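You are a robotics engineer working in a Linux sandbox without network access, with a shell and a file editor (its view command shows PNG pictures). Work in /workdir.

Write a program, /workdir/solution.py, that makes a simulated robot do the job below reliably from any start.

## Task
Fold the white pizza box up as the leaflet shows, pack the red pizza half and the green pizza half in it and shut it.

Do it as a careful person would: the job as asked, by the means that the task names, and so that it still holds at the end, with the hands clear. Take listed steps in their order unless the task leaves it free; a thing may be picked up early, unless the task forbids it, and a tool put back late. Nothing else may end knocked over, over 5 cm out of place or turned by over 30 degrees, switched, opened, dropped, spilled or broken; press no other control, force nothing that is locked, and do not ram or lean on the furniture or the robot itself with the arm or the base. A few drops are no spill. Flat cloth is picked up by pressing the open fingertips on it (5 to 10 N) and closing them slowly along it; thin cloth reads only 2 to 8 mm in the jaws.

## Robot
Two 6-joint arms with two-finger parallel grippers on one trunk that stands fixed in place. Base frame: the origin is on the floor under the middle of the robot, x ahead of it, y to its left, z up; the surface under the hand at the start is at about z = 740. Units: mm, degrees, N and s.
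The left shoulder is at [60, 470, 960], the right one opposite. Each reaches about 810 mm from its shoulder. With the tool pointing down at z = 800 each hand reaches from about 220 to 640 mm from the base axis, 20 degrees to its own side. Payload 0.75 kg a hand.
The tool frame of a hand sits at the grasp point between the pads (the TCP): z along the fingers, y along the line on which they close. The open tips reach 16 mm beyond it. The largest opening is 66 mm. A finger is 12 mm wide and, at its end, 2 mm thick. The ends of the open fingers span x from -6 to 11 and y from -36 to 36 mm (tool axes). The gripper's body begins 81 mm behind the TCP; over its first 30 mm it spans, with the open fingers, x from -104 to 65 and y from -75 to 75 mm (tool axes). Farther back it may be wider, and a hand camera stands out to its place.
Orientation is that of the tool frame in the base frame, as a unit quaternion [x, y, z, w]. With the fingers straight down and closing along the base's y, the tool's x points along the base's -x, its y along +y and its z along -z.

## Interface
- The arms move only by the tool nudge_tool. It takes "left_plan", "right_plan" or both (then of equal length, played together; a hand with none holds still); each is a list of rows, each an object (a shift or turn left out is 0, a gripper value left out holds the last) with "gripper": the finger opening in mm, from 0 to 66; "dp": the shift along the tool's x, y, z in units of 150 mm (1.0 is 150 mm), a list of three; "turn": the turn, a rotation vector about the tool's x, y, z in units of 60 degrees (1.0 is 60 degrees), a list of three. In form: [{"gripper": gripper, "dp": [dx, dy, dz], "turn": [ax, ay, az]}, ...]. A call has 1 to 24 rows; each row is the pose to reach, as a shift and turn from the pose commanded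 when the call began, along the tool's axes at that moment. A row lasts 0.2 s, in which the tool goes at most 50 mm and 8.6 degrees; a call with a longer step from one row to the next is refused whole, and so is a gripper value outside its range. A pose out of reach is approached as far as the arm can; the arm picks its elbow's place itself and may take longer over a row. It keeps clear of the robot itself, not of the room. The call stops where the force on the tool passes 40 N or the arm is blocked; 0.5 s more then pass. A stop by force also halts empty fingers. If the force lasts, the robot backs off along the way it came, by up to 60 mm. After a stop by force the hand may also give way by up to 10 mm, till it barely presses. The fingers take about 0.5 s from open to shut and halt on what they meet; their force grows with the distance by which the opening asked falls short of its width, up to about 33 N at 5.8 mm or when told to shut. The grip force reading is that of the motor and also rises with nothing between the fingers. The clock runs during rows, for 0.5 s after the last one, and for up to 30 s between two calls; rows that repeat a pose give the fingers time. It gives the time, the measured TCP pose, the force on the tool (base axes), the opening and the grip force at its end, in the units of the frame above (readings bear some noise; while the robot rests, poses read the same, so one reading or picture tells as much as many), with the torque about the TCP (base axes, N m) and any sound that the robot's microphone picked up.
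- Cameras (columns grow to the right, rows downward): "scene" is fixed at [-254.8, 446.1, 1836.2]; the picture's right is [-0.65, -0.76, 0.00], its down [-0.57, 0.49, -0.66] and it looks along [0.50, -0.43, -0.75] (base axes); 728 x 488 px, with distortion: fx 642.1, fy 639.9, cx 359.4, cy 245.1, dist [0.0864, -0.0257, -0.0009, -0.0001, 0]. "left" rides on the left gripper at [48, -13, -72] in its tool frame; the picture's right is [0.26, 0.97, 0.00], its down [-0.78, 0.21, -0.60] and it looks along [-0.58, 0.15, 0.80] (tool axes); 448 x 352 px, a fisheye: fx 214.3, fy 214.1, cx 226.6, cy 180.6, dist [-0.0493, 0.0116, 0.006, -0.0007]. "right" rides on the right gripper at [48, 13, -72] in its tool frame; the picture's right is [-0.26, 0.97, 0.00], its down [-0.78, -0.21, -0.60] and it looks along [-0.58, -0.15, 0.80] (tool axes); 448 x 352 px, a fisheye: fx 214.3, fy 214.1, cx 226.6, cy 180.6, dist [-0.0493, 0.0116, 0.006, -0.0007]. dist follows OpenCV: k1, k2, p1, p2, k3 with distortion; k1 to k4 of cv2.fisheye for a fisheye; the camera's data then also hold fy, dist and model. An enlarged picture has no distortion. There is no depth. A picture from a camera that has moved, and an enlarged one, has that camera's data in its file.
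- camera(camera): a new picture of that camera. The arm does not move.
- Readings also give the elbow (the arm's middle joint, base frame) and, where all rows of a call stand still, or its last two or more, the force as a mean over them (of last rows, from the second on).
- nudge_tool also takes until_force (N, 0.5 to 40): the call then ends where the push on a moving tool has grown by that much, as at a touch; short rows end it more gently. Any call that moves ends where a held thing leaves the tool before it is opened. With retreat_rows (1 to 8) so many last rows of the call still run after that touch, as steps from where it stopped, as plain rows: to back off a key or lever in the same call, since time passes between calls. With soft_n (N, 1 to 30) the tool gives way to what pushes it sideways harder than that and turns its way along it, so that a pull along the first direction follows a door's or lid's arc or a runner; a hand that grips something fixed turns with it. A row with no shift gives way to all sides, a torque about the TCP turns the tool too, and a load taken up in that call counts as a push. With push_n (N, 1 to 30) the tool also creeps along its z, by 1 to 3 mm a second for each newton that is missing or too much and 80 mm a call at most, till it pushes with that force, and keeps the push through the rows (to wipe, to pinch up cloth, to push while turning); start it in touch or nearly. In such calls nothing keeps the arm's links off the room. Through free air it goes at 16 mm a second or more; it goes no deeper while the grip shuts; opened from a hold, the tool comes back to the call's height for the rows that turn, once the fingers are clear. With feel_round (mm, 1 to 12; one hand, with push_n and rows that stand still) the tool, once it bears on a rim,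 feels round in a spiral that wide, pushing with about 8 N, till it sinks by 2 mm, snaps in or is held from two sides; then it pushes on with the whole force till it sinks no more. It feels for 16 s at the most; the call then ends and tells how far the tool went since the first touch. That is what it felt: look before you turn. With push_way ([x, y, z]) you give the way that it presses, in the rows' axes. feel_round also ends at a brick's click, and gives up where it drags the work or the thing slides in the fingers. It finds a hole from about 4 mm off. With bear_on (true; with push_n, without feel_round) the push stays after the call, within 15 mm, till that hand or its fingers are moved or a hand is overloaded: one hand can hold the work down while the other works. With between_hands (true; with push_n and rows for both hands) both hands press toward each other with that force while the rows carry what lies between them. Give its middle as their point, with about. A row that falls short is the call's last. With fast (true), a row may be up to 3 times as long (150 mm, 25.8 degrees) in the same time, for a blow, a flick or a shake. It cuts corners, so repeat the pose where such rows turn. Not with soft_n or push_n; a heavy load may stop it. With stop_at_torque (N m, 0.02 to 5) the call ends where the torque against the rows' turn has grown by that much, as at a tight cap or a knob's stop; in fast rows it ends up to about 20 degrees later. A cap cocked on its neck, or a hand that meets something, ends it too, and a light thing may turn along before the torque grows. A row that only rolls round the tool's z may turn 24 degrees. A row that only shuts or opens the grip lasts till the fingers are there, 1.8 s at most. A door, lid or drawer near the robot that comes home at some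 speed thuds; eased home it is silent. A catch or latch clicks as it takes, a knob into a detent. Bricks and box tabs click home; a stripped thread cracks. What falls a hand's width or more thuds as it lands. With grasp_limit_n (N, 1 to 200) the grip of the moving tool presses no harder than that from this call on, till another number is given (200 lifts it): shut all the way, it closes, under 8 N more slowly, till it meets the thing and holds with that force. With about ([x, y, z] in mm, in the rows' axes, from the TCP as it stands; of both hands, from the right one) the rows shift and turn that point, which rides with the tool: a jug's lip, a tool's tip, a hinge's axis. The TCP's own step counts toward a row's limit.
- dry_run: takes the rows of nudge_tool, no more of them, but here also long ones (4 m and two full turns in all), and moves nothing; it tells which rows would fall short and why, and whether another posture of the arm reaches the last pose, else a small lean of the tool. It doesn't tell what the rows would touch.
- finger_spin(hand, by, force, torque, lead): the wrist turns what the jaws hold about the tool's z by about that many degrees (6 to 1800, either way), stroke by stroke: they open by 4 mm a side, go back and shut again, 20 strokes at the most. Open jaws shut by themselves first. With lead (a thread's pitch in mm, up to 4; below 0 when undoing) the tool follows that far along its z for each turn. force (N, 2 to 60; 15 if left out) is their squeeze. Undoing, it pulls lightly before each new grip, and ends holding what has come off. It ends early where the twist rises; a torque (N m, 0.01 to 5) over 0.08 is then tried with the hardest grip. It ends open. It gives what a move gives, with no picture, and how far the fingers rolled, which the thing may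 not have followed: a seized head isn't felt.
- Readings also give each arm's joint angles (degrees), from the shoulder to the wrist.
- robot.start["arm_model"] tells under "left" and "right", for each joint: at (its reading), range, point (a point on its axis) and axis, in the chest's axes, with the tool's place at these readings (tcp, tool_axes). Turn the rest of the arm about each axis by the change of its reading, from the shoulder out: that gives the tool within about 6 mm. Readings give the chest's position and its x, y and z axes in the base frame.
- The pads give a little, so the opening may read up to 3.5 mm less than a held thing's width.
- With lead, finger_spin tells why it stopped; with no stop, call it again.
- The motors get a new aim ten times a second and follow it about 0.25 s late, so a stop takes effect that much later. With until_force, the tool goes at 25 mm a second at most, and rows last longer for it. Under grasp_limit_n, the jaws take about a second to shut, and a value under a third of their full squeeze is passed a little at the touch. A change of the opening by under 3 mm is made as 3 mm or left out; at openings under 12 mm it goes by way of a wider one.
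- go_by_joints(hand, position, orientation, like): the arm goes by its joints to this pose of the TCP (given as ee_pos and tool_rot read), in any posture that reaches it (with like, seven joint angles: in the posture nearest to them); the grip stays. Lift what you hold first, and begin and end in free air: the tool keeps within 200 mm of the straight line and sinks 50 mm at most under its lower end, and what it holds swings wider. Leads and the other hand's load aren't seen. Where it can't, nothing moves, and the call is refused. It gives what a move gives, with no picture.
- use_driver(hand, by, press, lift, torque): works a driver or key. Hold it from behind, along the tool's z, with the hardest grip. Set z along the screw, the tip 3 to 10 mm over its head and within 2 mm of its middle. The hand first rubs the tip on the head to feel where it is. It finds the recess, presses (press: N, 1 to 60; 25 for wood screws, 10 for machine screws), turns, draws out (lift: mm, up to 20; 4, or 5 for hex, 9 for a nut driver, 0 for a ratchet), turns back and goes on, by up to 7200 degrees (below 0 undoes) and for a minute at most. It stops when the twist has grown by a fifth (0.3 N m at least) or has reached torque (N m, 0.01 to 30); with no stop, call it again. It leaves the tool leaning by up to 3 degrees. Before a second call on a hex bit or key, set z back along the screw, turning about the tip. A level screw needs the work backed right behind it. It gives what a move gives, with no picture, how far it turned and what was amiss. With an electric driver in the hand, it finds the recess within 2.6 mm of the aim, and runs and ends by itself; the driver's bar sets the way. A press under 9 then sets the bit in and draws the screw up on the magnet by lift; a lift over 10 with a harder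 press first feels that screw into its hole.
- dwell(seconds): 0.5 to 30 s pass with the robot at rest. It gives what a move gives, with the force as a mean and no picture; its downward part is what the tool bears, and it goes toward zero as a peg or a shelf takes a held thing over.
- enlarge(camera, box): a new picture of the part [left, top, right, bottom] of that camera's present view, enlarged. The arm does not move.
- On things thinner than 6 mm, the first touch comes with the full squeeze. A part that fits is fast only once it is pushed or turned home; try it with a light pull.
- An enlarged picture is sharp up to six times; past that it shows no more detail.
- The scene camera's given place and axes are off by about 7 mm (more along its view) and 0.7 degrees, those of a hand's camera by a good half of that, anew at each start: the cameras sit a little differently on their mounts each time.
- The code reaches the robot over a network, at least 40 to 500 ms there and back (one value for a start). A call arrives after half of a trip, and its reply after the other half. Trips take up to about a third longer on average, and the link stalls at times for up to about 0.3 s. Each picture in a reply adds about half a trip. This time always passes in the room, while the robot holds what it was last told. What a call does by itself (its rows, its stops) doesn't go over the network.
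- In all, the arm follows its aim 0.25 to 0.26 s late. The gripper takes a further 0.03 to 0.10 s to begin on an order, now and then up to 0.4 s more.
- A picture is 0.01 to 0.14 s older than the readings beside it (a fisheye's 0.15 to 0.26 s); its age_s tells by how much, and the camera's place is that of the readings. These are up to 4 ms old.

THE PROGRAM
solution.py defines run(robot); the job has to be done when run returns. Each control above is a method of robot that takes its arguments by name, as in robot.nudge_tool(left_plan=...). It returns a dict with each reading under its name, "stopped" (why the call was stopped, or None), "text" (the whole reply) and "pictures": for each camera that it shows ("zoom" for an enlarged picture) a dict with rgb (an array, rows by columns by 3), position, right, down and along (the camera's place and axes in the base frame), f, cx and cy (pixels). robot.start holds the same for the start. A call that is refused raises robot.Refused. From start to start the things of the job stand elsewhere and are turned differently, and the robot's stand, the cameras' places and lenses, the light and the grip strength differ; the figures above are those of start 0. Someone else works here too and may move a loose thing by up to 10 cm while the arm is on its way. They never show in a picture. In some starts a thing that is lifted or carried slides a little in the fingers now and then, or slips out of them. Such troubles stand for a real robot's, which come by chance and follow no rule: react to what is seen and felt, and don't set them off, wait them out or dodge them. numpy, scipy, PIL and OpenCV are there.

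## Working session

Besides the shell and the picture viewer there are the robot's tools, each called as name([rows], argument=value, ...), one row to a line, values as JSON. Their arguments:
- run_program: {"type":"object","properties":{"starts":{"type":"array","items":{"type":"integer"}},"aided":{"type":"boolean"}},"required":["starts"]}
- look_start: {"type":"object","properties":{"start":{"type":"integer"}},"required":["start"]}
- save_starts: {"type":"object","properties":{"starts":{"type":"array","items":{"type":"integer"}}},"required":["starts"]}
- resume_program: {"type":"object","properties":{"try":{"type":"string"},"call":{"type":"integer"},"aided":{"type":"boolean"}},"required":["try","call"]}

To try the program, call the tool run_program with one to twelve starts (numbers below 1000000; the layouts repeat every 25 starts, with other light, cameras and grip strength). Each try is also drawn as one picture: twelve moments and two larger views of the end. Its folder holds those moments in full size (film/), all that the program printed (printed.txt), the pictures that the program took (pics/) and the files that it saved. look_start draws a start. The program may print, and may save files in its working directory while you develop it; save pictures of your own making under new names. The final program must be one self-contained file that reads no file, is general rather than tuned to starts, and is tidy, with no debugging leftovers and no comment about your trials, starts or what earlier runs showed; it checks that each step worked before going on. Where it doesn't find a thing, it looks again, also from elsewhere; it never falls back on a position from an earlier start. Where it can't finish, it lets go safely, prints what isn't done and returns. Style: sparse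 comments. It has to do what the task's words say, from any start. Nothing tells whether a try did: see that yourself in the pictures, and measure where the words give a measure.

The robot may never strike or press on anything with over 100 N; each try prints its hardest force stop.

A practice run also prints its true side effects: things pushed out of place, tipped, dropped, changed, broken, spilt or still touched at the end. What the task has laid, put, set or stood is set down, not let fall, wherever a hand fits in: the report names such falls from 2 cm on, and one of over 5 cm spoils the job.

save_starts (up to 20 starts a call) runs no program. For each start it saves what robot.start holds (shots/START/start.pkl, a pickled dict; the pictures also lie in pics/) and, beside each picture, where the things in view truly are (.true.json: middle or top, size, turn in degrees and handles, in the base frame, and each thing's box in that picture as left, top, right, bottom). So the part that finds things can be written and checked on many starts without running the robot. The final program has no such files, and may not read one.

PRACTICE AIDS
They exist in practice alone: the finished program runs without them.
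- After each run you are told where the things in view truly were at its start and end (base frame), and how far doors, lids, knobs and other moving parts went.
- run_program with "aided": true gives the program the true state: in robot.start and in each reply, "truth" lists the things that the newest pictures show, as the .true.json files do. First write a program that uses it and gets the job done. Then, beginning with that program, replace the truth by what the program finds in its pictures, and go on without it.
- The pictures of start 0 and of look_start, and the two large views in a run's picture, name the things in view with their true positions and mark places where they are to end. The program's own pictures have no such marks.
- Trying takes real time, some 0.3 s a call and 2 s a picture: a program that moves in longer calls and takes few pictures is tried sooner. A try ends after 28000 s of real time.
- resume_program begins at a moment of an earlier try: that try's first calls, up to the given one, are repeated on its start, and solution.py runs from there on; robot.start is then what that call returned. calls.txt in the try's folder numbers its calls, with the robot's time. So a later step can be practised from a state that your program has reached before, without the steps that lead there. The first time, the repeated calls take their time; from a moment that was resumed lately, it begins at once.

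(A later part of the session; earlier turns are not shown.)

```bash
cd /workdir && cat dev/eyes.py dev/pack.py dev/cal.py dev/pizza.py
```

```text
def lifted(arm, T, height):
    """A pose raised to a height, and drawn in toward the shoulder if the arm is too short for that."""
    T = shifted(T, UP * max(0.0, TABLE + height - apply(T, TIP)[2]))
    while not arm.spans(T):
        T = shifted(T, 5 * unit((arm.points[1] - T[:3, 3]) * [1, 1, 0]))
    return T


def crossing(arm, A, B):
    """Poses from A to B that roll the hand the way its wrist allows."""
    home = np.arctan2(*(arm.points[0] - B[:3, 3])[1::-1])
    rolls = [(np.arctan2(T[0, 1], -T[1, 1]) - home + np.pi) % (2 * np.pi) - np.pi for T in (A, B)]
    poses = []
    for t in (.25, .5, .75):
        roll, between = home + (1 - t) * rolls[0] + t * rolls[1], (1 - t) * A + t * B
        poses.append(lifted(arm, tool_at(apply(between, TIP), frame(between[:3, 2], [np.sin(roll), -np.cos(roll), 0])), 0))
    return poses + [B]


class Eyes:
    """Keeps track of where the box and the pizza halves are."""

    SWEEP = (-20, 110, -140, -20)       # the y of the places from which a thing is searched for

    def __init__(self, robot):
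        self.bot = Robot(robot)
        self.left, self.right = self.bot.left, self.bot.right
        self.box = Box(planar(380, 0, 0))
        self.board, self.halves, self.locked, self.doubted = None, {}, {}, None

    def at(self, *point):
        return apply(self.box.pose, point)

    def lookout(self, x, y, height, lean=5):
        return {arm: tool_at([x, y + 125 * arm.side, TABLE + height], tilted((lean, -14 * arm.side), (0, 1, 0)))
                for arm in (self.left, self.right)}

    def hover(self, targets, grip=None, height=75.0):
        """Takes hands up and across till they stand over their poses, clear of the box."""
        height = max(height, self.box.points()[:, 2].max() - TABLE + 25)
        rise = max(TABLE + height - apply(arm.goal, TIP)[2] for arm in targets)
        if rise > 0:
            self.bot.move({arm: lifted(arm, shifted(arm.goal, rise * UP * (arm.goal[2, 3] < TABLE + 120)), height) for arm in targets})
        self.bot.move({arm: crossing(arm, arm.goal, lifted(arm, T, height)) for arm, T in targets.items()}, grip, rest=1)

    def withdraw(self, targets):
        """Takes both hands up to these poses, also after a move that was broken off."""
        for attempt in range(8):
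            try:
                if attempt:
                    self.bot.take_stock()
                    self.bot.move({arm: shifted(arm.goal, [15 * (arm.goal[0, 3] < 330), 15 * arm.side, 25]) for arm in targets})
                if attempt < 2 or min(arm.tip[2] for arm in targets) < TABLE + 150:
                    self.hover(targets)
                    self.bot.move(targets, dict.fromkeys(targets, 66), rest=2)
                if self.bot.astray:
                    for arm, T in targets.items():
                        self.bot.swing(arm, T)
                    self.bot.astray = False
                    self.bot.move(targets, dict.fromkeys(targets, 66), rest=2)
                return
            except Retry as reason:
                print(f'withdrawing: {reason}')
        raise Failed('the hands do not come clear')

    def pictures(self, *place, **options):
        self.withdraw(self.lookout(*place))
        return [hand_view(self.bot, arm, **options) for arm in (self.left, self.right)]

    def survey(self):
        """Finds the flat blank, calibrates the arms on it and finds the board that lies behind it."""
        for y in self.SWEEP:
            views = self.pictures(350, y, 330, slack=(15, 4)) + [scene_view(self.bot)]
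            self.box = find_box(self.box, views, 300, 66)
            for view, span in zip(views, (9, 9, 2)):
                aim_camera(self.box, view, span)
            fit = fit_box(self.box, views, {'shift': 20, 'turn': 5})
            with suppress(Retry):
                if fit.share()[0] > .5 and calibrate(self.bot, self.box):
                    break
        else:
            raise Failed('no flat box was found')
        self.look([self.box])
        for y in self.SWEEP:
            self.board = find_board(self.pictures(430, y, 240, 38))
            if self.board:
                return
        raise Failed('the board with the pizza was not found')

    def look(self, guesses, worked=()):
        """Reads the box's place and shape from above, most closely on the side that was worked on."""
        middle = [{'L': 10, 'R': -65}.get(worked[0][-1] if worked else '', -40), -45, 0]
        for wide in self.SWEEP:
            x, y, _ = aimed = apply(guesses[0].pose, middle)
            views = self.pictures(np.clip(x, 280, 420), np.clip(y, -140, 140), 215)
            reading = read_box(guesses, views, worked, self.locked, 130)
            if not reading.sound:
                reading = read_box(guesses, self.pictures(340, wide, 330), worked, self.locked, 300)
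            elif abs(apply(reading.box.pose, middle) - aimed)[0] < 35:
                self.box = reading.box
                return reading.views
            if reading.sound:
                guesses = [reading.box] + [Box(reading.box.pose, guess.angles) for guess in guesses[-2:]]
        raise Failed('the box is not to be seen')

    def look_for_halves(self, views):
        """Finds both halves, first in these pictures of the box and then from farther places."""
        x = min(self.board - 40, 480)
        places = [(x, self.SWEEP[0], 240, 38)] + [(a, y, 300, lean) for y in self.SWEEP[:3] for a, lean in ((x, 30), (300, 0))]
        for place in [None] + places:
            more = self.pictures(*place) if place else []
            found = {name: find_half(name, views + more, self.box) for name in ('red', 'green')}
            if all(half and (place or half.packed(self.box)) for half in found.values()):
                self.halves = found
                return
        raise Failed(f'the {" and the ".join(name for name in found if not found[name])} half is not to be seen')

    def confirm(self, *arms):
        """Breaks the step off if the box is no longer where it was, unless a look from above has just refuted that."""
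        views = [hand_view(self.bot, arm) for arm in arms]
        reading = Reading(self.box, views, self.locked)
        if reading.share < .55:
            reading = max(reading, Reading(slide_box(self.box, views), views, self.locked), key=lambda r: r.score)
        off = gap(self.box.pose, reading.box.pose)
        if reading.count > 40 and (reading.share < .3 or np.linalg.norm(off[:2]) > 7 or abs(off[5]) > 4):
            if self.doubted is None or abs(gap(self.doubted, self.box.pose)).max() > 3:
                self.doubted = self.box.pose
                raise Retry('the box has moved')


# ---------------------------------------------------------------- packing
CARRY = 57.0                                                        # a carried half's height over the table
SLOT = 35.0                                                         # how far from the box's middle the first half lies
GRIP = 20
STAND = np.array([(182, y, 835) for y in range(-400, 401, 10)])     # the front edge of the robot's stand


def clearance(arm, T, points):
    """How near the hand's body comes to any of the points."""
    local = apply(inv(T), points)
    return min(np.linalg.norm(np.maximum(0, np.maximum(part.min(0) - local, local - part.max(0))), axis=1).min()
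               for part in hand_parts(0, arm.side)[2:])


def dip(R):
    """How far the lowest corner of the open fingers lies under the middle between their tips."""
    return -((block((-1.4, 8.2), (-33, 33), [16.5]) - TIP) @ R.T)[:, 2].min()


class Packing(Hands):
    def ways(self, half, placed):
        """Ways for a half to a place in the box, as its poses, by way of various points beside the box."""
        start, end = (shifted(T, (TABLE + CARRY - T[2, 3]) * UP) for T in (half.pose, placed))
        start[2, 3] = max(start[2, 3], half.pose[2, 3] + 10)
        vias = [blend(start, end, .5)] + [pose(self.at(x, y, CARRY), blend(start, end, turned)[:3, :3])
                                          for x in (100, 150) for y in (-15, 15, 45) for turned in (.3, .6, .9)]
        return [[half.pose, start] + [blend(A, B, t) for A, B in ((start, via), (via, end)) for t in (.25, .5, .75, 1)] + [placed]
                for via in vias]

    def plan(self, half, x):
        """The hand, its grip on the half and the half's way, with the hand as upright as its reach allows."""
        card = self.box.points()[::3]
        obstacles = np.vstack([card, STAND] + [other.outline() for other in self.halves.values() if other is not half])
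        tall = card[card[:, 2] > TABLE + CARRY - 4]
        options, styles = [], product(range(0, 43, 3), (6, 10), (0, 8, 16))
        for cost, lean, aside, short in sorted((n + max(0, n - 24) + 2.5 * (a - 6) + s * s / 20, n, a, s) for n, a, s in styles):
            if options and min(option[0] for option in options) < cost + 15:
                break
            for arm, turn in product((self.left, self.right), (0, 180)):
                R = facing(self.box, (-aside, -arm.side * lean), (0, arm.side))
                level = self.box.pose @ small([x, -2, CARD, 0, 0, turn])
                grip = inv(level) @ tool_at(self.at(x, arm.side * (short - lean / 9) - 2, CARD + dip(R)), R)
                # Beside the near wall the hand leans away from it, so that the half comes down on its inner edge.
                tilt = (12 - aside) * (x < 0)
                placed = self.box.pose @ small([x, -2, CARD + 25 * sind(tilt), 0, tilt, 0]) @ small([0, 0, 0, 0, 0, turn])
                if not (arm.spans(half.pose @ grip) and arm.spans(placed @ grip)):
                    continue
                for way in self.ways(half, placed):
                    if all(arm.spans(T @ grip) for T in way):
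                        room = min([clearance(arm, T @ grip, obstacles) for T in way]
                                   + [np.linalg.norm(tall[:, :2] - T[:2, 3], axis=1).min(initial=99) - 50 for T in way[2:-1]])
                        length = sum(np.linalg.norm(gap(A, B)) for A, B in zip(way, way[1:]))
                        options.append((cost + 4 * max(0, 14 - room) + length / 30, arm, grip, way))
        for _, arm, grip, way in sorted(options, key=lambda option: option[0]):
            if arm.follows([T @ grip for T in way]):
                return arm, grip, way

    def plan_nearer(self, half):
        """A slanting grip and a short way that bring a half which lies too far off into better reach."""
        styles = product(range(20, 47, 2), (0, 6, 12), (0, 9, 18), (self.left, self.right))
        for lean, aside, twist, arm in sorted(styles, key=lambda style: np.dot(style[:3], (1, 1.5, 1.5))):
            out = unit((half.pose[:3, 3] - arm.points[1]) * [1, 1, 0])
            axis = half.pose[:3, 1] * np.sign(half.pose[:3, 1] @ out)
            off = np.degrees(np.arcsin(np.cross(axis, out)[2]))
            turn = rot(UP * np.radians(np.clip(off, -twist, twist)))
            across = np.cross(UP, turn @ axis)
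            z = np.tan(np.radians(lean)) * turn @ axis + np.tan(np.radians(aside)) * np.sign(off) * across - UP
            R = frame(z, np.cross(z, -turn @ axis))
            middle = apply(half.pose, [-25, 0, dip(R)]) + 25 * turn @ half.pose[:3, 0] - 5 * axis
            grip = inv(half.pose) @ tool_at(middle, R)
            end = pose(half.pose[:3, 3] - [32, 0, 0], rot(UP * np.radians(np.clip(off, -20, 20))) @ half.pose[:3, :3])
            way = [half.pose, shifted(half.pose, 12 * UP), shifted(end, 12 * UP), end]
            if all(arm.spans(T @ grip) for T in way) and arm.follows([T @ grip for T in way]):
                return arm, grip, way
        raise Failed(f'no hand reaches the {half.name} half')

    def sight(self, arm, half, *spreads):
        """The half's pose as the camera of the hand at it shows it."""
        seen = copy(half).fit([hand_view(self.bot, arm)], self.box, *spreads)
        if seen.share < .5:
            raise Retry(f'the {half.name} half is not where it was')
        return seen.pose

    def pack(self, half, x):
        arm, grip, way = self.plan(half, x) or self.plan_nearer(half)
        other = self.bot.other(arm)
        self.hover({other: self.lookout(330, -130 * arm.side, 200)[other]})
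        self.hover({arm: half.pose @ grip}, {arm: 66})
        self.bot.reach({arm: shifted(half.pose @ grip, 45 * UP)}, rest=1)
        moved = self.sight(arm, half) @ inv(half.pose)
        way[:2] = moved @ way[0], moved @ way[1]
        self.bot.reach({arm: shifted(way[0] @ grip, 20 * UP)})
        self.bot.reach({arm: way[0] @ grip}, step=8)
        try:
            self.bot.move({arm: arm.goal}, {arm: 0}, rest=6, grasp_limit_n=GRIP)
            if not 42 < arm.width < 54:
                raise Retry('the fingers did not close on it')
            self.bot.carrying = True
            self.bot.move({arm: [T @ grip for T in way[1:-1]]}, step=20, rest=1)
            held = Half(half.name, arm.true @ inv(grip))
            slid = (inv(held.pose) @ self.sight(arm, held, 6, 10))[:3, 3] * [0, 1, 1]
            T = way[-1] @ pose(-slid * (abs(slid) > 3), np.eye(3)) @ grip
            self.bot.reach({arm: shifted(T, 18 * UP)}, step=12)
            self.bot.move({arm: [T, (T, -2 * UP)]}, step=4, rest=1)
        finally:
            self.bot.carrying = False
            self.bot.move({arm: arm.goal}, {arm: min(66, max(arm.width, 48) + 5)}, rest=3, grasp_limit_n=200)
        self.bot.move({arm: shifted(arm.goal, 25 * UP)}, step=6)

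    def shift_aside(self, half):
        """Pushes a half toward the far side wall, to make room for the fingers that bring the other."""
        arm, now = self.left, inv(self.box.pose) @ half.pose
        R, behind = facing(self.box, (21, -2), (-1, 0)), 25.0 if now[0, 0] > 0 else 21.0
        start, end = (tip_at(self.at(x - behind - 9, y, CARD + 4), R) for x, y in ((now[0, 3] - 12, now[1, 3]), (SLOT, -2)))
        self.hover({arm: start}, {arm: 40})
        self.bot.reach({arm: shifted(start, 45 * UP)}, rest=1)
        self.confirm(arm)
        self.bot.reach({arm: start})
        self.bot.reach({arm: end}, step=3)
        self.bot.move({arm: shifted(end, -5 * self.box.pose[:3, 0])})


# ---------------------------------------------------------------- looking
def hand_view(bot, arm, slack=(.7, .2)):
    picture = bot.call('camera', camera=arm.hand)['pictures'][arm.hand]
    view = View(picture, arm.error(arm.q), slack)
    view.pose = view.pose @ small(arm.mount)
    view.hide(arm.parts()[:3] + bot.other(arm).parts())
    return view


def scene_view(bot):
    view = View(bot.call('camera', camera='scene')['pictures']['scene'])
    view.hide(bot.left.parts() + bot.right.parts())
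    return view


def tilted(lean, y):
    """Tool axes with the fingers leaning by these angles toward x and y, and closing along about y."""
    return frame([np.tan(np.radians(lean[0])), np.tan(np.radians(lean[1])), -1], y)


def viewpoint(arm, box, lean, roll, x, y, height):
    """A pose over the blank, made more upright where it would stretch the wrist out."""
    point = apply(box.pose, [x, arm.side * y - 50, height])
    point[0] = max(point[0], 290)
    poses = [tool_at(point, tilted(np.multiply(lean, [share, -arm.side * share]), [arm.side * sind(roll), cosd(roll), 0]))
             for share in (1, .8, .6, .4, .2)]
    return next((T for T in poses if arm.follows([T], 28)), poses[-1])


def learn_offsets(box, sights, mounts):
    """Fits both arms' offsets and the box's place to where the cameras were found; gives each sight's misfit."""
    spread = np.r_[20, 20, 3, np.tile(np.r_[1, .4, .5, 2.5, 2, 2.5, 2.5, 2.5, 2.5, MOUNT_SPREAD], 2)]
    floor = np.diag(np.repeat([.4, .1], 3) ** 2)

    def misfits(x):
        moved = box.pose @ small([x[0], x[1], 0, 0, 0, x[2]]) @ inv(box.pose)
        out = [x / spread]
        for arm, values in zip(mounts, x[3:].reshape(2, -1)):
            arm.offsets, arm.base, arm.mount = np.split(values, [6, 9])
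            for mount, information in mounts[arm]:
                out.append(np.linalg.cholesky(information / len(mounts[arm]) + 1e-3 * np.eye(6)).T @ (arm.mount - mount))
        for arm, q, view, information in sights:
            miss = gap(arm.error(q) @ view.given @ small(arm.mount), moved @ view.pose)
            out.append(np.linalg.solve(np.linalg.cholesky(np.linalg.inv(information + 1e-3 * np.eye(6)) + floor), miss))
        return np.concatenate(out)

    x = least_squares(misfits, np.zeros(len(spread)), loss='soft_l1', f_scale=2).x
    left_over = misfits(x)[-6 * len(sights):].reshape(-1, 6)
    box.pose = box.pose @ small([x[0], x[1], 0, 0, 0, x[2]])
    return np.sqrt((left_over ** 2).mean(1))


def calibrate(bot, box):
    """Learns the arms' offsets from pictures of the flat blank in several postures. Tells whether these agree."""
    shots, mounts = [], {arm: [] for arm in bot.arms.values()}
    for place in (((5, 20), 45, -20, 130, 140), ((-15, 30), 85, 0, 120, 95), ((25, 25), 10, -30, 120, 80),
                  ((5, 28), 125, 20, 115, 85), ((0, 8), 80, -30, 125, 60)):
        bot.move({arm: viewpoint(arm, box, *place) for arm in mounts}, rest=2)
        for arm in mounts:
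            view = hand_view(bot, arm, slack=(15, 4))
            shots.append((arm, arm.q, view))
            mounts[arm].append(fit_mount(view, arm))
    for span in (12, 4):
        sights = []
        for arm, q, view in shots:
            view.pose = arm.error(q) @ view.given @ small(arm.mount)
            aim_camera(box, view, span)
            fit = fit_box(box.copy(), [view], {}, (10, 8, 6, 4, 3, 2, 2))
            if fit.share()[0] > .6 and fit.share()[1] > 100:
                sights.append((arm, q, view, fit.information[-6:, -6:]))
        if len(sights) < 5:
            return False
        misfits = learn_offsets(box, sights, mounts)
    for arm in mounts:
        arm.goal = arm.true
    agreeing = Counter(sight[0] for sight, misfit in zip(sights, misfits) if misfit < 3)
    return min(agreeing[arm] for arm in mounts) >= 4


# ---------------------------------------------------------------- the pizza halves
def sauce_outline():
    """Points round the sauce on a half, with tangents and outward ways."""
    arc = np.array([(cosd(a), sind(a), 0) for a in np.linspace(-84, 84, 36)])
    cut = np.array([(-23.7, y, 16) for y in np.linspace(-39, 39, 24)])
    out = np.vstack([arc, np.tile([-1, 0, 0], (len(cut), 1))])
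    return np.vstack([43.3 * arc + [-25, 0, 16], cut]), np.cross(UP, out), out


SAUCE_EDGE = sauce_outline()
SAUCE = np.array([(x - 25, y, 16) for x in range(2, 44, 2) for y in range(-44, 45, 2) if np.hypot(x, y) < 43], float)


class Half:
    """A pizza half. Its frame lies under the middle of it, with x toward the round side."""

    def __init__(self, name, place):
        self.name, self.pose, self.share = name, place, 0.0

    def outline(self):
        angles = np.linspace(-90, 90, 19)
        return apply(self.pose, np.c_[49.5 * cosd(angles) - 25, 49.5 * sind(angles), np.full(19, 16)])

    def packed(self, box):
        """Whether it lies flat on the base, clear of where the wings and the flap will go."""
        x, y, z = apply(inv(box.pose), self.outline()).T
        return abs(x).max() < 67 and y.max() < 59 and y.min() > -68 and z.max() < CARD + 24

    def fit(self, views, box, lift=3.0, tilt=3.0):
        """Fits the pose to the sauce's outline; share then tells how much of that the pictures bear out."""
        prior, x, panels = np.diag(1 / np.array([10, 10, lift, tilt, tilt, 10]) ** 2), np.zeros(6), box.panels()
        for reach in (12, 9, 6, 4, 3, 2, 2):
            points, along, out = apply(self.pose, SAUCE_EDGE[0]), *(v @ self.pose[:3, :3].T for v in SAUCE_EDGE[1:])
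            rows, found, weights, shown = [], [], [], []
            for view in views:
                eye = view.pose[:3, 3]
                zoom = max(1.0, view.data['f'] / np.linalg.norm(self.pose[:3, 3] - eye))
                uv, n = view.normals(points, along, out)
                d, strength = find_edges(view.colours[self.name] + .3, uv, n, round(reach * zoom))
                G = np.stack([((view.project(points + .1 * e) - uv) * n).sum(1) / .1 for e in np.eye(3)], 1)
                shown.append(view.shows(uv) & ~box.covers(eye, points, panels, -1, True))
                rows.append(np.hstack([G, np.radians(np.cross(points - self.pose[:3, 3], G))]) / zoom), found.append(d / zoom)
                weights.append(shown[-1] & (strength * zoom > .1) & view.shows(uv + d[:, None] * n))
            J, d, weight, step = np.vstack(rows), np.concatenate(found), np.concatenate(weights), np.zeros(6)
            for _ in range(4):
                w = weight / (1 + ((d - J @ step) / (.3 * reach)) ** 2)
                step = np.linalg.solve(J.T @ (J * w[:, None]) + prior, J.T @ (w * d) - prior @ x)
            x += step
            self.pose = pose(self.pose[:3, 3] + step[:3], rot(np.radians(step[3:])) @ self.pose[:3, :3])
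        self.share = (weight & (abs(d - J @ step) < 1.2)).sum() / max(np.sum(shown), 45)
        if self.pose[2, 2] > cosd(8):
            self.pose = pose(self.pose[:3, 3], rot(UP * np.radians(heading(self.pose))))
        return self


def find_half(name, views, box):
    """A half wherever it lies or leans, or None."""
    best = None
    for height, lift, tilt in ((5, 2, 1.5), (5, 8, 15), (22, 8, 15), (40, 8, 15)):
        score, place = find_shape(SAUCE + height * UP, name, views, range(0, 360, 10), 3, 0)
        if score > .1:
            half = Half(name, shifted(place, height * UP)).fit(views, box, lift, tilt)
            if half.share > (best.share + .12 if best else .55):
                best = half
    return best
```

```bash
cd /workdir && cat dev/vision.py dev/find.py
```

```text
# ---------------------------------------------------------------- pictures
def sample(image, uv):
    return map_coordinates(image, [uv[..., 1], uv[..., 0]], order=1, mode='nearest')


def ramp(x, low, high):
    return np.clip((x - low) / (high - low), 0, 1)


class View:
    """A picture, its camera's pose, and the pixels that the robot itself hides."""

    def __init__(self, picture, place=None, slack=(7.0, .7)):
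        self.data, self.slack = picture, slack
        self.rgb = picture['rgb'].astype(np.float32)
        axes = np.array([picture['right'], picture['down'], picture['along']]).T
        self.given = pose(picture['position'], Rotation.from_matrix(axes).as_matrix())
        self.pose = self.given if place is None else place @ self.given
        self.pale = cv2.GaussianBlur(self.rgb.min(axis=2), (0, 0), .7) + 12
        self.height, self.width = self.pale.shape
        r, g, b = np.moveaxis(cv2.GaussianBlur(self.rgb, (0, 0), 1) + 1, -1, 0)
        self.colours = {'card': ramp(b / r, .58, .76) * ramp(r / g, .65, .8) * ramp(g, 30, 60),
                        'red': ramp(r / g, 1.85, 2.4) * ramp(r, 35, 55),
                        'green': ramp(g / r, .92, 1.15) * ramp(g / b, 1.25, 1.6) * ramp(g, 25, 45),
                        'board': ramp(b / r, 1.2, 1.7) * ramp(g / r, 1.2, 1.7) * ramp(b, 25, 45)}
        self.hidden = np.zeros(self.pale.shape, np.uint8)
        if picture.get('model') == 'fisheye':
            rows, columns = np.indices(self.pale.shape)
            self.hidden[np.hypot(columns - picture['cx'], rows - picture['cy']) > 1.0 * picture['f']] = 1

    def project(self, points, at=None):
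        data, at = self.data, self.pose if at is None else at
        x, y, z = np.moveaxis((points - at[:3, 3]) @ at[:3, :3], -1, 0)
        if data.get('model') == 'fisheye':
            r = np.hypot(x, y) + 1e-9
            angle = np.arctan2(r, z)
            scale = angle * np.polyval([*data['dist'][::-1], 1], np.minimum(angle, 1.3) ** 2) / r
            x, y = x * scale, y * scale
        else:
            x, y = x / np.maximum(z, 1), y / np.maximum(z, 1)
            if data.get('model') == 'radial':
                k1, k2, p1, p2, k3 = data['dist']
                r2 = np.minimum(x * x + y * y, 1.5)
                scale = 1 + r2 * (k1 + r2 * (k2 + r2 * k3))
                x, y = (x * scale + 2 * p1 * x * y + p2 * (r2 + 2 * x * x),
                        y * scale + 2 * p2 * x * y + p1 * (r2 + 2 * y * y))
        return np.stack([data['f'] * x + data['cx'], data.get('fy', data['f']) * y + data['cy']], -1)

    def hide(self, hulls, margin=3):
        mask = np.zeros_like(self.hidden)
        for hull in hulls:
            points = np.vstack([t * hull[:, None] + (1 - t) * hull for t in (.25, .5)]).reshape(-1, 3)
            ahead = unit(points - self.pose[:3, 3]) @ self.pose[:3, 2] > .15
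            if ahead.sum() > 2:
                cv2.fillConvexPoly(mask, cv2.convexHull(self.project(points[ahead]).round().astype(np.int32)), 1)
        self.hidden |= cv2.dilate(mask, np.ones((2 * margin + 1,) * 2, np.uint8))

    def shows(self, uv):
        u, v = np.moveaxis(uv.round().astype(int), -1, 0)
        inside = (u > 2) & (u < self.width - 3) & (v > 2) & (v < self.height - 3)
        return inside & (self.hidden[v.clip(0, self.height - 1), u.clip(0, self.width - 1)] == 0)

    def normals(self, points, along, out, at=None):
        """The pixels of edge points and the edges' outward normals in the picture."""
        uv = self.project(points, at)
        n = unit(self.project(points + .3 * along, at) - uv + 1e-9)[:, ::-1] * [1, -1]
        return uv, n * np.sign(((self.project(points + .3 * out, at) - uv) * n).sum(1))[:, None]


def find_edges(image, uv, n, reach, either=False):
    """How far out along each normal the picture falls from bright to dark, and how steeply."""
    s = np.arange(-reach - 1, reach + 1.1, .5)
    profile = sample(image, uv[:, None] + s[:, None] * n[:, None])
    fall = (profile[:, :-2] - profile[:, 2:]) / np.maximum(profile[:, :-2], profile[:, 2:]) ** .5
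    fall = fall / profile.max(1)[:, None] ** .5
    fall = np.where(np.reshape(either, (-1, 1)), abs(fall), fall)
    s = s[1:-1]
    k = np.argmax(np.minimum(fall, .25 + .3 * fall) * np.exp(-.7 * (s / reach) ** 2), 1).clip(1, len(s) - 2)
    a, b, c = (fall[np.arange(len(k)), k + i] for i in (-1, 0, 1))
    return s[k] + .5 * np.clip(.5 * (a - c) / np.minimum(a - 2 * b + c, -1e-6), -1, 1), b


def finger_edges(width):
    """Points on the fingers' outline as their own camera sees it, with tangents and outward ways."""
    lines = [((-1.4, 0, 16.5), (8.2, 0, 16.5), 8, (0, -1, 1)), ((-1.4, 0, 16.5), (-13.8, 3.4, -18.5), 14, (-1, -1, 0)),
             ((8.2, 2.8, 16.5), (14.3, 15.5, -13.5), 14, (1, 1, .3))]
    rows = np.array([(np.add(a, np.subtract(b, a) * t) + [0, width / 2, 0], unit(np.subtract(b, a)), out)
                     for a, b, count, out in lines for t in np.linspace(.12, .88, count)])
    return np.moveaxis(np.vstack([rows, rows * [1, -1, 1]]), 1, 0)


def fit_mount(view, arm):
    """How the hand camera sits on its mount, from the fingers' outline: estimate and information matrix."""
    points, along, out = finger_edges(arm.width)
    mount = inv(arm.read) @ view.given
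    dark = 1000 / (cv2.GaussianBlur(view.rgb.max(axis=2), (0, 0), .6) + 25)
    coarse = np.log(cv2.GaussianBlur(dark, (0, 0), 1.5))
    shifts = np.stack(np.meshgrid(*[np.arange(-24, 25, 2)] * 2), -1).reshape(-1, 1, 2)
    options = []
    for depth in range(-15, 16, 3):
        uv, n = view.normals(points, along, out, mount @ small([0, 0, depth, 0, 0, 0]))
        score = np.clip(sample(coarse, uv + shifts - 3 * n) - sample(coarse, uv + shifts + 3 * n), -.3, .4).sum(1)
        options.append((score.max(), [*(-.47 * shifts[score.argmax(), 0]), depth, 0, 0, 0]))
    x = np.array(max(options)[1], float)
    bright = -1000 / dark
    prior = np.diag(1 / MOUNT_SPREAD ** 2)
    for reach in (6, 4, 3, 2, 2):
        uv, n = view.normals(points, along, out, mount @ small(x))
        d, strength = find_edges(bright - bright.min() + 20, uv, n, reach)
        J = np.stack([((view.project(points, mount @ small(x + .01 * e)) - uv) * n).sum(1) / .01 for e in np.eye(6)], 1)
        w = (strength > .02) / (1 + (d / (.25 * reach)) ** 2)
        information = J.T @ (J * w[:, None])
        x = x + np.linalg.solve(information + prior, J.T @ (w * d) - prior @ x)
    return x, information


MOUNT_SPREAD = np.array([3, 3, 6, .25, .25, .25])


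class Box:
    """Where the box stands and how far each crease is folded, in degrees."""

    def __init__(self, place, angles=None):
        self.pose = place
        self.angles = dict.fromkeys(HINGES, 0.0) | (angles or {})

    def copy(self, **angles):
        return Box(self.pose.copy(), self.angles | angles)

    def panels(self):
        return {name: self.pose @ T for name, T in panel_poses(self.angles).items()}

    def points(self):
        return np.vstack([apply(T, FACES[name]) for name, T in self.panels().items()])

    def covers(self, eye, points, panels, own, nearer):
        """Whether the sight line to each point meets another panel, before the point or anywhere."""
        met = np.zeros(len(points), bool)
        for k, name in enumerate(NAMES):
            local = inv(panels[name])
            e, p = apply(local, eye), apply(local, points)
            face = np.sign(e[2]) * CARD / 2
            t = (e[2] - face) / np.where(abs(e[2] - p[:, 2]) < 1e-6, 1e-6, e[2] - p[:, 2])
            test = np.flatnonzero((t > 0) & (own != k) & ~met & ((t < .995) | (not nearer)))
            met[test] = within(PANELS[name][3], (e + t[test, None] * (p[test] - e))[:, :2])
        return met

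    def edges(self, view):
        """The edge points that a view should show: panel, place, pixel, normal toward the dark, and whether faint."""
        panels, eye = self.panels(), view.pose[:3, 3]
        T = np.array([panels[name] for name in NAMES])[EDGE_PANEL]
        middle = np.einsum('nij,nj->ni', T[:, :3, :3], EDGE_AT) + T[:, :3, 3]
        keep = view.shows(view.project(middle)) & ((middle - eye) @ view.pose[:3, 2] > 10)
        own, crease, T, middle = EDGE_PANEL[keep], EDGE_CREASE[keep], T[keep], middle[keep]
        out, sight = np.einsum('nij,nj->ni', T[:, :3, :3], EDGE_OUT[keep]), unit(eye - middle)
        along, facing = np.cross(T[:, :3, 2], out), (T[:, :3, 2] * sight).sum(1)
        face = T[:, :3, 2] * np.where(facing < 0, -1, 1)[:, None]
        aside = unit(np.cross(along, sight))
        aside *= np.sign((aside * out).sum(1) + 1e-9)[:, None]
        pixel = np.linalg.norm(middle - eye, axis=1)[:, None] / view.data['f']
        # A cut edge shows as a dark strip, which has a second border where card lies behind it.
        strip = ~crease & (CARD * (out * sight).sum(1) > .7 * pixel[:, 0])
        near, far = middle + CARD / 2 * np.where(crease[:, None], aside, face), middle - CARD / 2 * face
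        backed = self.covers(eye, np.where(strip[:, None], far, near) + aside * (.5 + pixel), panels, own, False)
        seen = ~self.covers(eye, near - aside * pixel, panels, own, True) & ~self.covers(eye, near + aside * .3, panels, own, True)
        first = seen & ~(backed & crease) & (abs(facing) > .12)
        second = seen & strip & backed & ~self.covers(eye, far + aside * (.5 + pixel), panels, own, True)
        points = np.vstack([near[first], far[second]])
        uv, n = view.normals(points, np.vstack([along[first], along[second]]), np.vstack([aside[first], -aside[second]]))
        return np.r_[own[first], own[second]], points, uv, n, np.r_[(backed & ~strip)[first], np.zeros(second.sum(), bool)]

    def mask(self, view):
        mask = np.zeros_like(view.hidden)
        for k, T in enumerate(self.panels().values()):
            outline = view.project(apply(T, OUTLINES[k]))
            cv2.fillPoly(mask, [(outline * 8).astype(np.int32)], 1, shift=3)
        return (mask > 0) & (view.hidden == 0)

    def evidence(self, views):
        """How strongly the pictures' edges and colours speak for this shape and place."""
        total = 0.0
        for view in views:
            _, _, uv, n, faint = self.edges(view)
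            d, strength = find_edges(view.pale, uv, n, 2, faint)
            hit = np.clip(strength / np.where(faint, .04, .08), 0, 1) * np.exp(-.15 * d ** 2)
            total += (np.where(faint, .4, 1) * (2 * hit - .9)).sum() + .03 * (view.colours['card'][self.mask(view)] - .6).sum()
        return total


def lineage(name):
    return [] if name == 'base' else [name] + lineage(PANELS[name][0])


MOVES = np.array([[hinge in lineage(name) for hinge in HINGES] for name in NAMES])


def fit_box(box, views, spread, reaches=(8, 6, 4, 3, 2, 2)):
    """Fits the box and the cameras to the pictures' edges.

    spread says how unsure the box is: 'shift', 'turn', 'lift', 'tilt' and the creases by name.
    Gives each view's share of matching edge points and the information matrix of all unknowns.
    """
    loose = [spread.get(k, .01) for k in ('shift', 'shift', 'lift', 'tilt', 'tilt', 'turn', *HINGES)]
    size = len(loose)
    prior = np.diag(1 / np.r_[loose, np.repeat([view.slack for view in views], 3)] ** 2)
    x = np.zeros(len(prior))
    for reach in reaches:
        panels = box.panels()
        creases = [(panels[h][:3, :3] @ [PANELS[h][2][1], -PANELS[h][2][0], 0], apply(panels[h], [*PANELS[h][1], 0]))
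                   for h in HINGES]
        rows, found, weights, owners = [], [], [], []
        for k, view in enumerate(views):
            own, points, uv, n, faint = box.edges(view)
            zoom = max(1.0, view.data['f'] / np.linalg.norm(box.pose[:3, 3] - view.pose[:3, 3]) / 1.3)
            d, strength = find_edges(view.pale, uv, n, round(reach * zoom), faint)
            G = np.stack([((view.project(points + .1 * e) - uv) * n).sum(1) / .1 for e in np.eye(3)], 1)
            J = np.zeros((len(d), len(x)))
            J[:, :3], J[:, 3:6] = G, np.radians(np.cross(points - box.pose[:3, 3], G))
            for j, (axis, origin) in enumerate(creases):
                J[:, 6 + j] = MOVES[own, j] * np.radians(np.cross(points - origin, G) @ axis)
            J[:, size + 6 * k:size + 6 * k + 6] = -np.hstack([G, np.radians(np.cross(points - view.pose[:3, 3], G))])
            good = (strength * zoom ** .5 > np.where(faint, .03, .06)) & view.shows(uv + d[:, None] * n)
            rows.append(J / zoom), found.append(d / zoom), weights.append(good * np.where(faint, .3, 1.0))
            owners.append(np.c_[own, np.full(len(d), k), faint])
        J, d, weight, step = np.vstack(rows), np.concatenate(found), np.concatenate(weights), np.zeros(len(x))
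        for _ in range(4):
            w = weight / (1 + ((d - J @ step) / (.22 * reach)) ** 2)
            information = J.T @ (J * w[:, None])
            step = np.linalg.solve(information + prior, J.T @ (w * d) - prior @ x)
        x += step
        box.pose = pose(box.pose[:3, 3] + step[:3], rot(np.radians(step[3:6])) @ box.pose[:3, :3])
        for name, change in zip(HINGES, step[6:size]):
            box.angles[name] += change
        for view, change in zip(views, step[size:].reshape(-1, 6)):
            view.pose = pose(view.pose[:3, 3] + change[:3], rot(np.radians(change[3:])) @ view.pose[:3, :3])
    return Fit(np.vstack(owners), (weight > 0) & (abs(d - J @ step) < 1.0), information, prior)


class Fit:
    def __init__(self, owners, matches, information, prior):
        self.panel, self.view, self.clear = owners[:, 0], owners[:, 1], owners[:, 2] == 0
        self.matches, self.information = matches, information
        self.spread = dict(zip(['x', 'y', 'z', 'roll', 'pitch', 'turn'] + HINGES,
                               np.sqrt(np.diag(np.linalg.inv(information + prior)))))

    def share(self, *names):
        """The share of the clear edge points of these panels that the pictures bear out, and their number."""
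        chosen = self.clear & np.isin(self.panel, [NAMES.index(name) for name in names or NAMES])
        return self.matches[chosen].sum() / max(chosen.sum(), 1), chosen.sum()


def contrast(box, view, poses):
    """How well the box's edges fall on the picture's, with the camera at each of these poses."""
    _, points, _, n, faint = box.edges(view)
    coarse = np.log(cv2.GaussianBlur(view.pale, (0, 0), 1.7))
    uv, n = np.array([view.project(points[~faint], at) for at in poses]), n[~faint]
    return (np.clip(sample(coarse, uv - 2.5 * n) - sample(coarse, uv + 2.5 * n), -.1, .4) * view.shows(uv)).sum(1)


def aim_camera(box, view, span):
    """Turns the camera of a view, by up to span degrees, till the box's edges fall on the picture's."""
    grid = np.arange(-span, span + .1)
    poses = [view.pose @ small([0, 0, 0, a, b, c]) for a in grid for b in grid for c in grid[1::3]]
    view.pose = poses[contrast(box, view, poses).argmax()]


CELL = 4.0
AREA = np.stack(np.meshgrid(np.arange(120, 800, CELL), np.arange(-480, 480, CELL)), -1)


def from_above(views, colour, height, unseen=0.0):
    """How much of a colour the views show over a level plane."""
    points = np.dstack([AREA, np.full(AREA.shape[:2], TABLE + height)])
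    total, count = .1 * unseen, .1
    for view in views:
        uv = view.project(points)
        shown = view.shows(uv) & ((points - view.pose[:3, 3]) @ view.pose[:3, 2] > 0)
        total, count = total + sample(view.colours[colour], uv) * shown, count + shown
    return (total / count).astype(np.float32)


def find_shape(points, colour, views, turns, rim, unseen, allowed=True):
    """How well the points can cover a colour that ends around them, and the place on the table where they do."""
    levels, size = (points[:, 2] / 8).round().astype(int), int(np.linalg.norm(points, axis=1).max() / CELL) + rim + 2
    maps = {level: from_above(views, colour, 8 * level, unseen) for level in set(levels)}
    best = -np.inf, None
    for turn in turns:
        cells = (points @ rot(UP * np.radians(turn)).T / CELL).round().astype(int) + size
        kernels = {level: np.zeros((2 * size + 1,) * 2, np.float32) for level in maps}
        for level, kernel in kernels.items():
            np.add.at(kernel, tuple(cells[levels == level, 1::-1].T), 1 / len(cells))
        covered = cv2.morphologyEx(np.uint8(sum(kernels.values()) > 0), cv2.MORPH_CLOSE, np.ones((3, 3)))
        ring = cv2.dilate(covered, np.ones((2 * rim + 1,) * 2)) - covered
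        kernels[levels.min()] -= ring / ring.sum()
        score = sum(cv2.filter2D(maps[level], -1, kernels[level], borderType=cv2.BORDER_CONSTANT) for level in maps)
        k = np.unravel_index(np.where(allowed, score, -1).argmax(), score.shape)
        if score[k] > best[0]:
            best = score[k], planar(*AREA[k], turn)
    return best


def find_box(box, views, radius, turn):
    """A box of this shape where it best covers what looks like card, within a radius and a turn of its place."""
    points = apply(inv(box.pose), box.points())
    points[:, 2] = 24 * (points[:, 2] / 24).round()
    turns, near = heading(box.pose) + np.arange(-turn, turn + 1, 3), np.linalg.norm(AREA - box.pose[:2, 3], axis=2) < radius
    return Box(find_shape(points, 'card', views, turns, 6, .35, near)[1], box.angles)


def slide_box(box, views):
    """The box shifted to where its edges fall best on the pictures'."""
    shifts = [np.array([x, y, 0]) for x, y in product(range(-80, 81, 4), repeat=2)]
    score = sum(contrast(box, view, [shifted(view.pose, -by) for by in shifts]) for view in views)
    return Box(shifted(box.pose, shifts[score.argmax()]), box.angles)


def find_board(views):
    """How far out the board under the pizza halves begins."""
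    _, labels, stats, _ = cv2.connectedComponentsWithStats(np.uint8(from_above(views, 'board', 8) > .4))
    sizes = stats[1:, cv2.CC_STAT_AREA]
    return AREA[labels == 1 + sizes.argmax(), 0].min() if sizes.max(initial=0) > 200 else None


LOOSE = {'shift': 5, 'turn': 3, 'lift': .5, 'tilt': .2} | dict.fromkeys(HINGES, 3)


def shapes(box, name):
    """The shapes that are worth trying for a panel and those that hang on it."""
    if name == 'front':
        curls = ((0, 0), (15, 0), (0, 18), (15, 18), (30, 30), (42, 42), (54, 54), (70, 70), (65, 105), (80, 100), (90, 90))
        return [{'front': a, 'top': b, 'inner': c} for a in range(0, 97, 6) for b, c in curls]
    if name == 'back':
        return [{'back': a, 'lid': b} for a in range(0, 91, 5) for b in range(-6, 97, 6)]
    if name[:4] == 'side' and box.angles['fear' + name[-1]] < 45:
        return [{name: a, 'fear' + name[-1]: b, 'bear' + name[-1]: b} for a in range(0, 111, 4) for b in (0, -38)]
    return [{name: a} for a in range(-60 * ('ear' in name), 125, 4)]


class Reading:
    """A guess of the box's shape and place after it has been fitted to the pictures."""

    def __init__(self, guess, views, locked):
        self.box, self.views = guess.copy(), [copy(view) for view in views]
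        self.fit = fit_box(self.box, self.views, {name: LOOSE[name] for name in LOOSE if name not in locked})
        self.share, self.count = self.fit.share()
        self.sound = self.share > .48 and self.count > 120
        self.score = self.box.evidence(self.views)
        self.box.pose = planar(*self.box.pose[:2, 3], heading(self.box.pose))

    def doubts(self, *names):
        share, count = self.fit.share(*names)
        return share < .5 and count > 8


def read_box(guesses, views, worked, locked, radius):
    """The best reading of the pictures, with all angles tried for the creases just worked on and any that fit badly."""
    best = max((Reading(guess, views, locked) for guess in guesses), key=lambda reading: reading.score)
    if best.share < .65:
        found = [find_box(guess, views, radius, 45) for guess in guesses]
        found += [slide_box(guess, views) for guess in guesses + found]
        best = max([best] + [Reading(guess, views, locked) for guess in found], key=lambda reading: reading.score)
    for name, *others in (('front', 'top', 'inner'), ('back', 'lid'), *([n] for n in HINGES[5:])):
        if name not in locked and (name in worked or best.doubts(name) or any(map(best.doubts, others))):
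            shape = max(shapes(best.box, name), key=lambda shape: best.box.copy(**shape).evidence(best.views))
            other = Reading(best.box.copy(**shape), views, locked)
            if other.score > best.score + (2 if name in worked else 8):
                best = other
    return best
```

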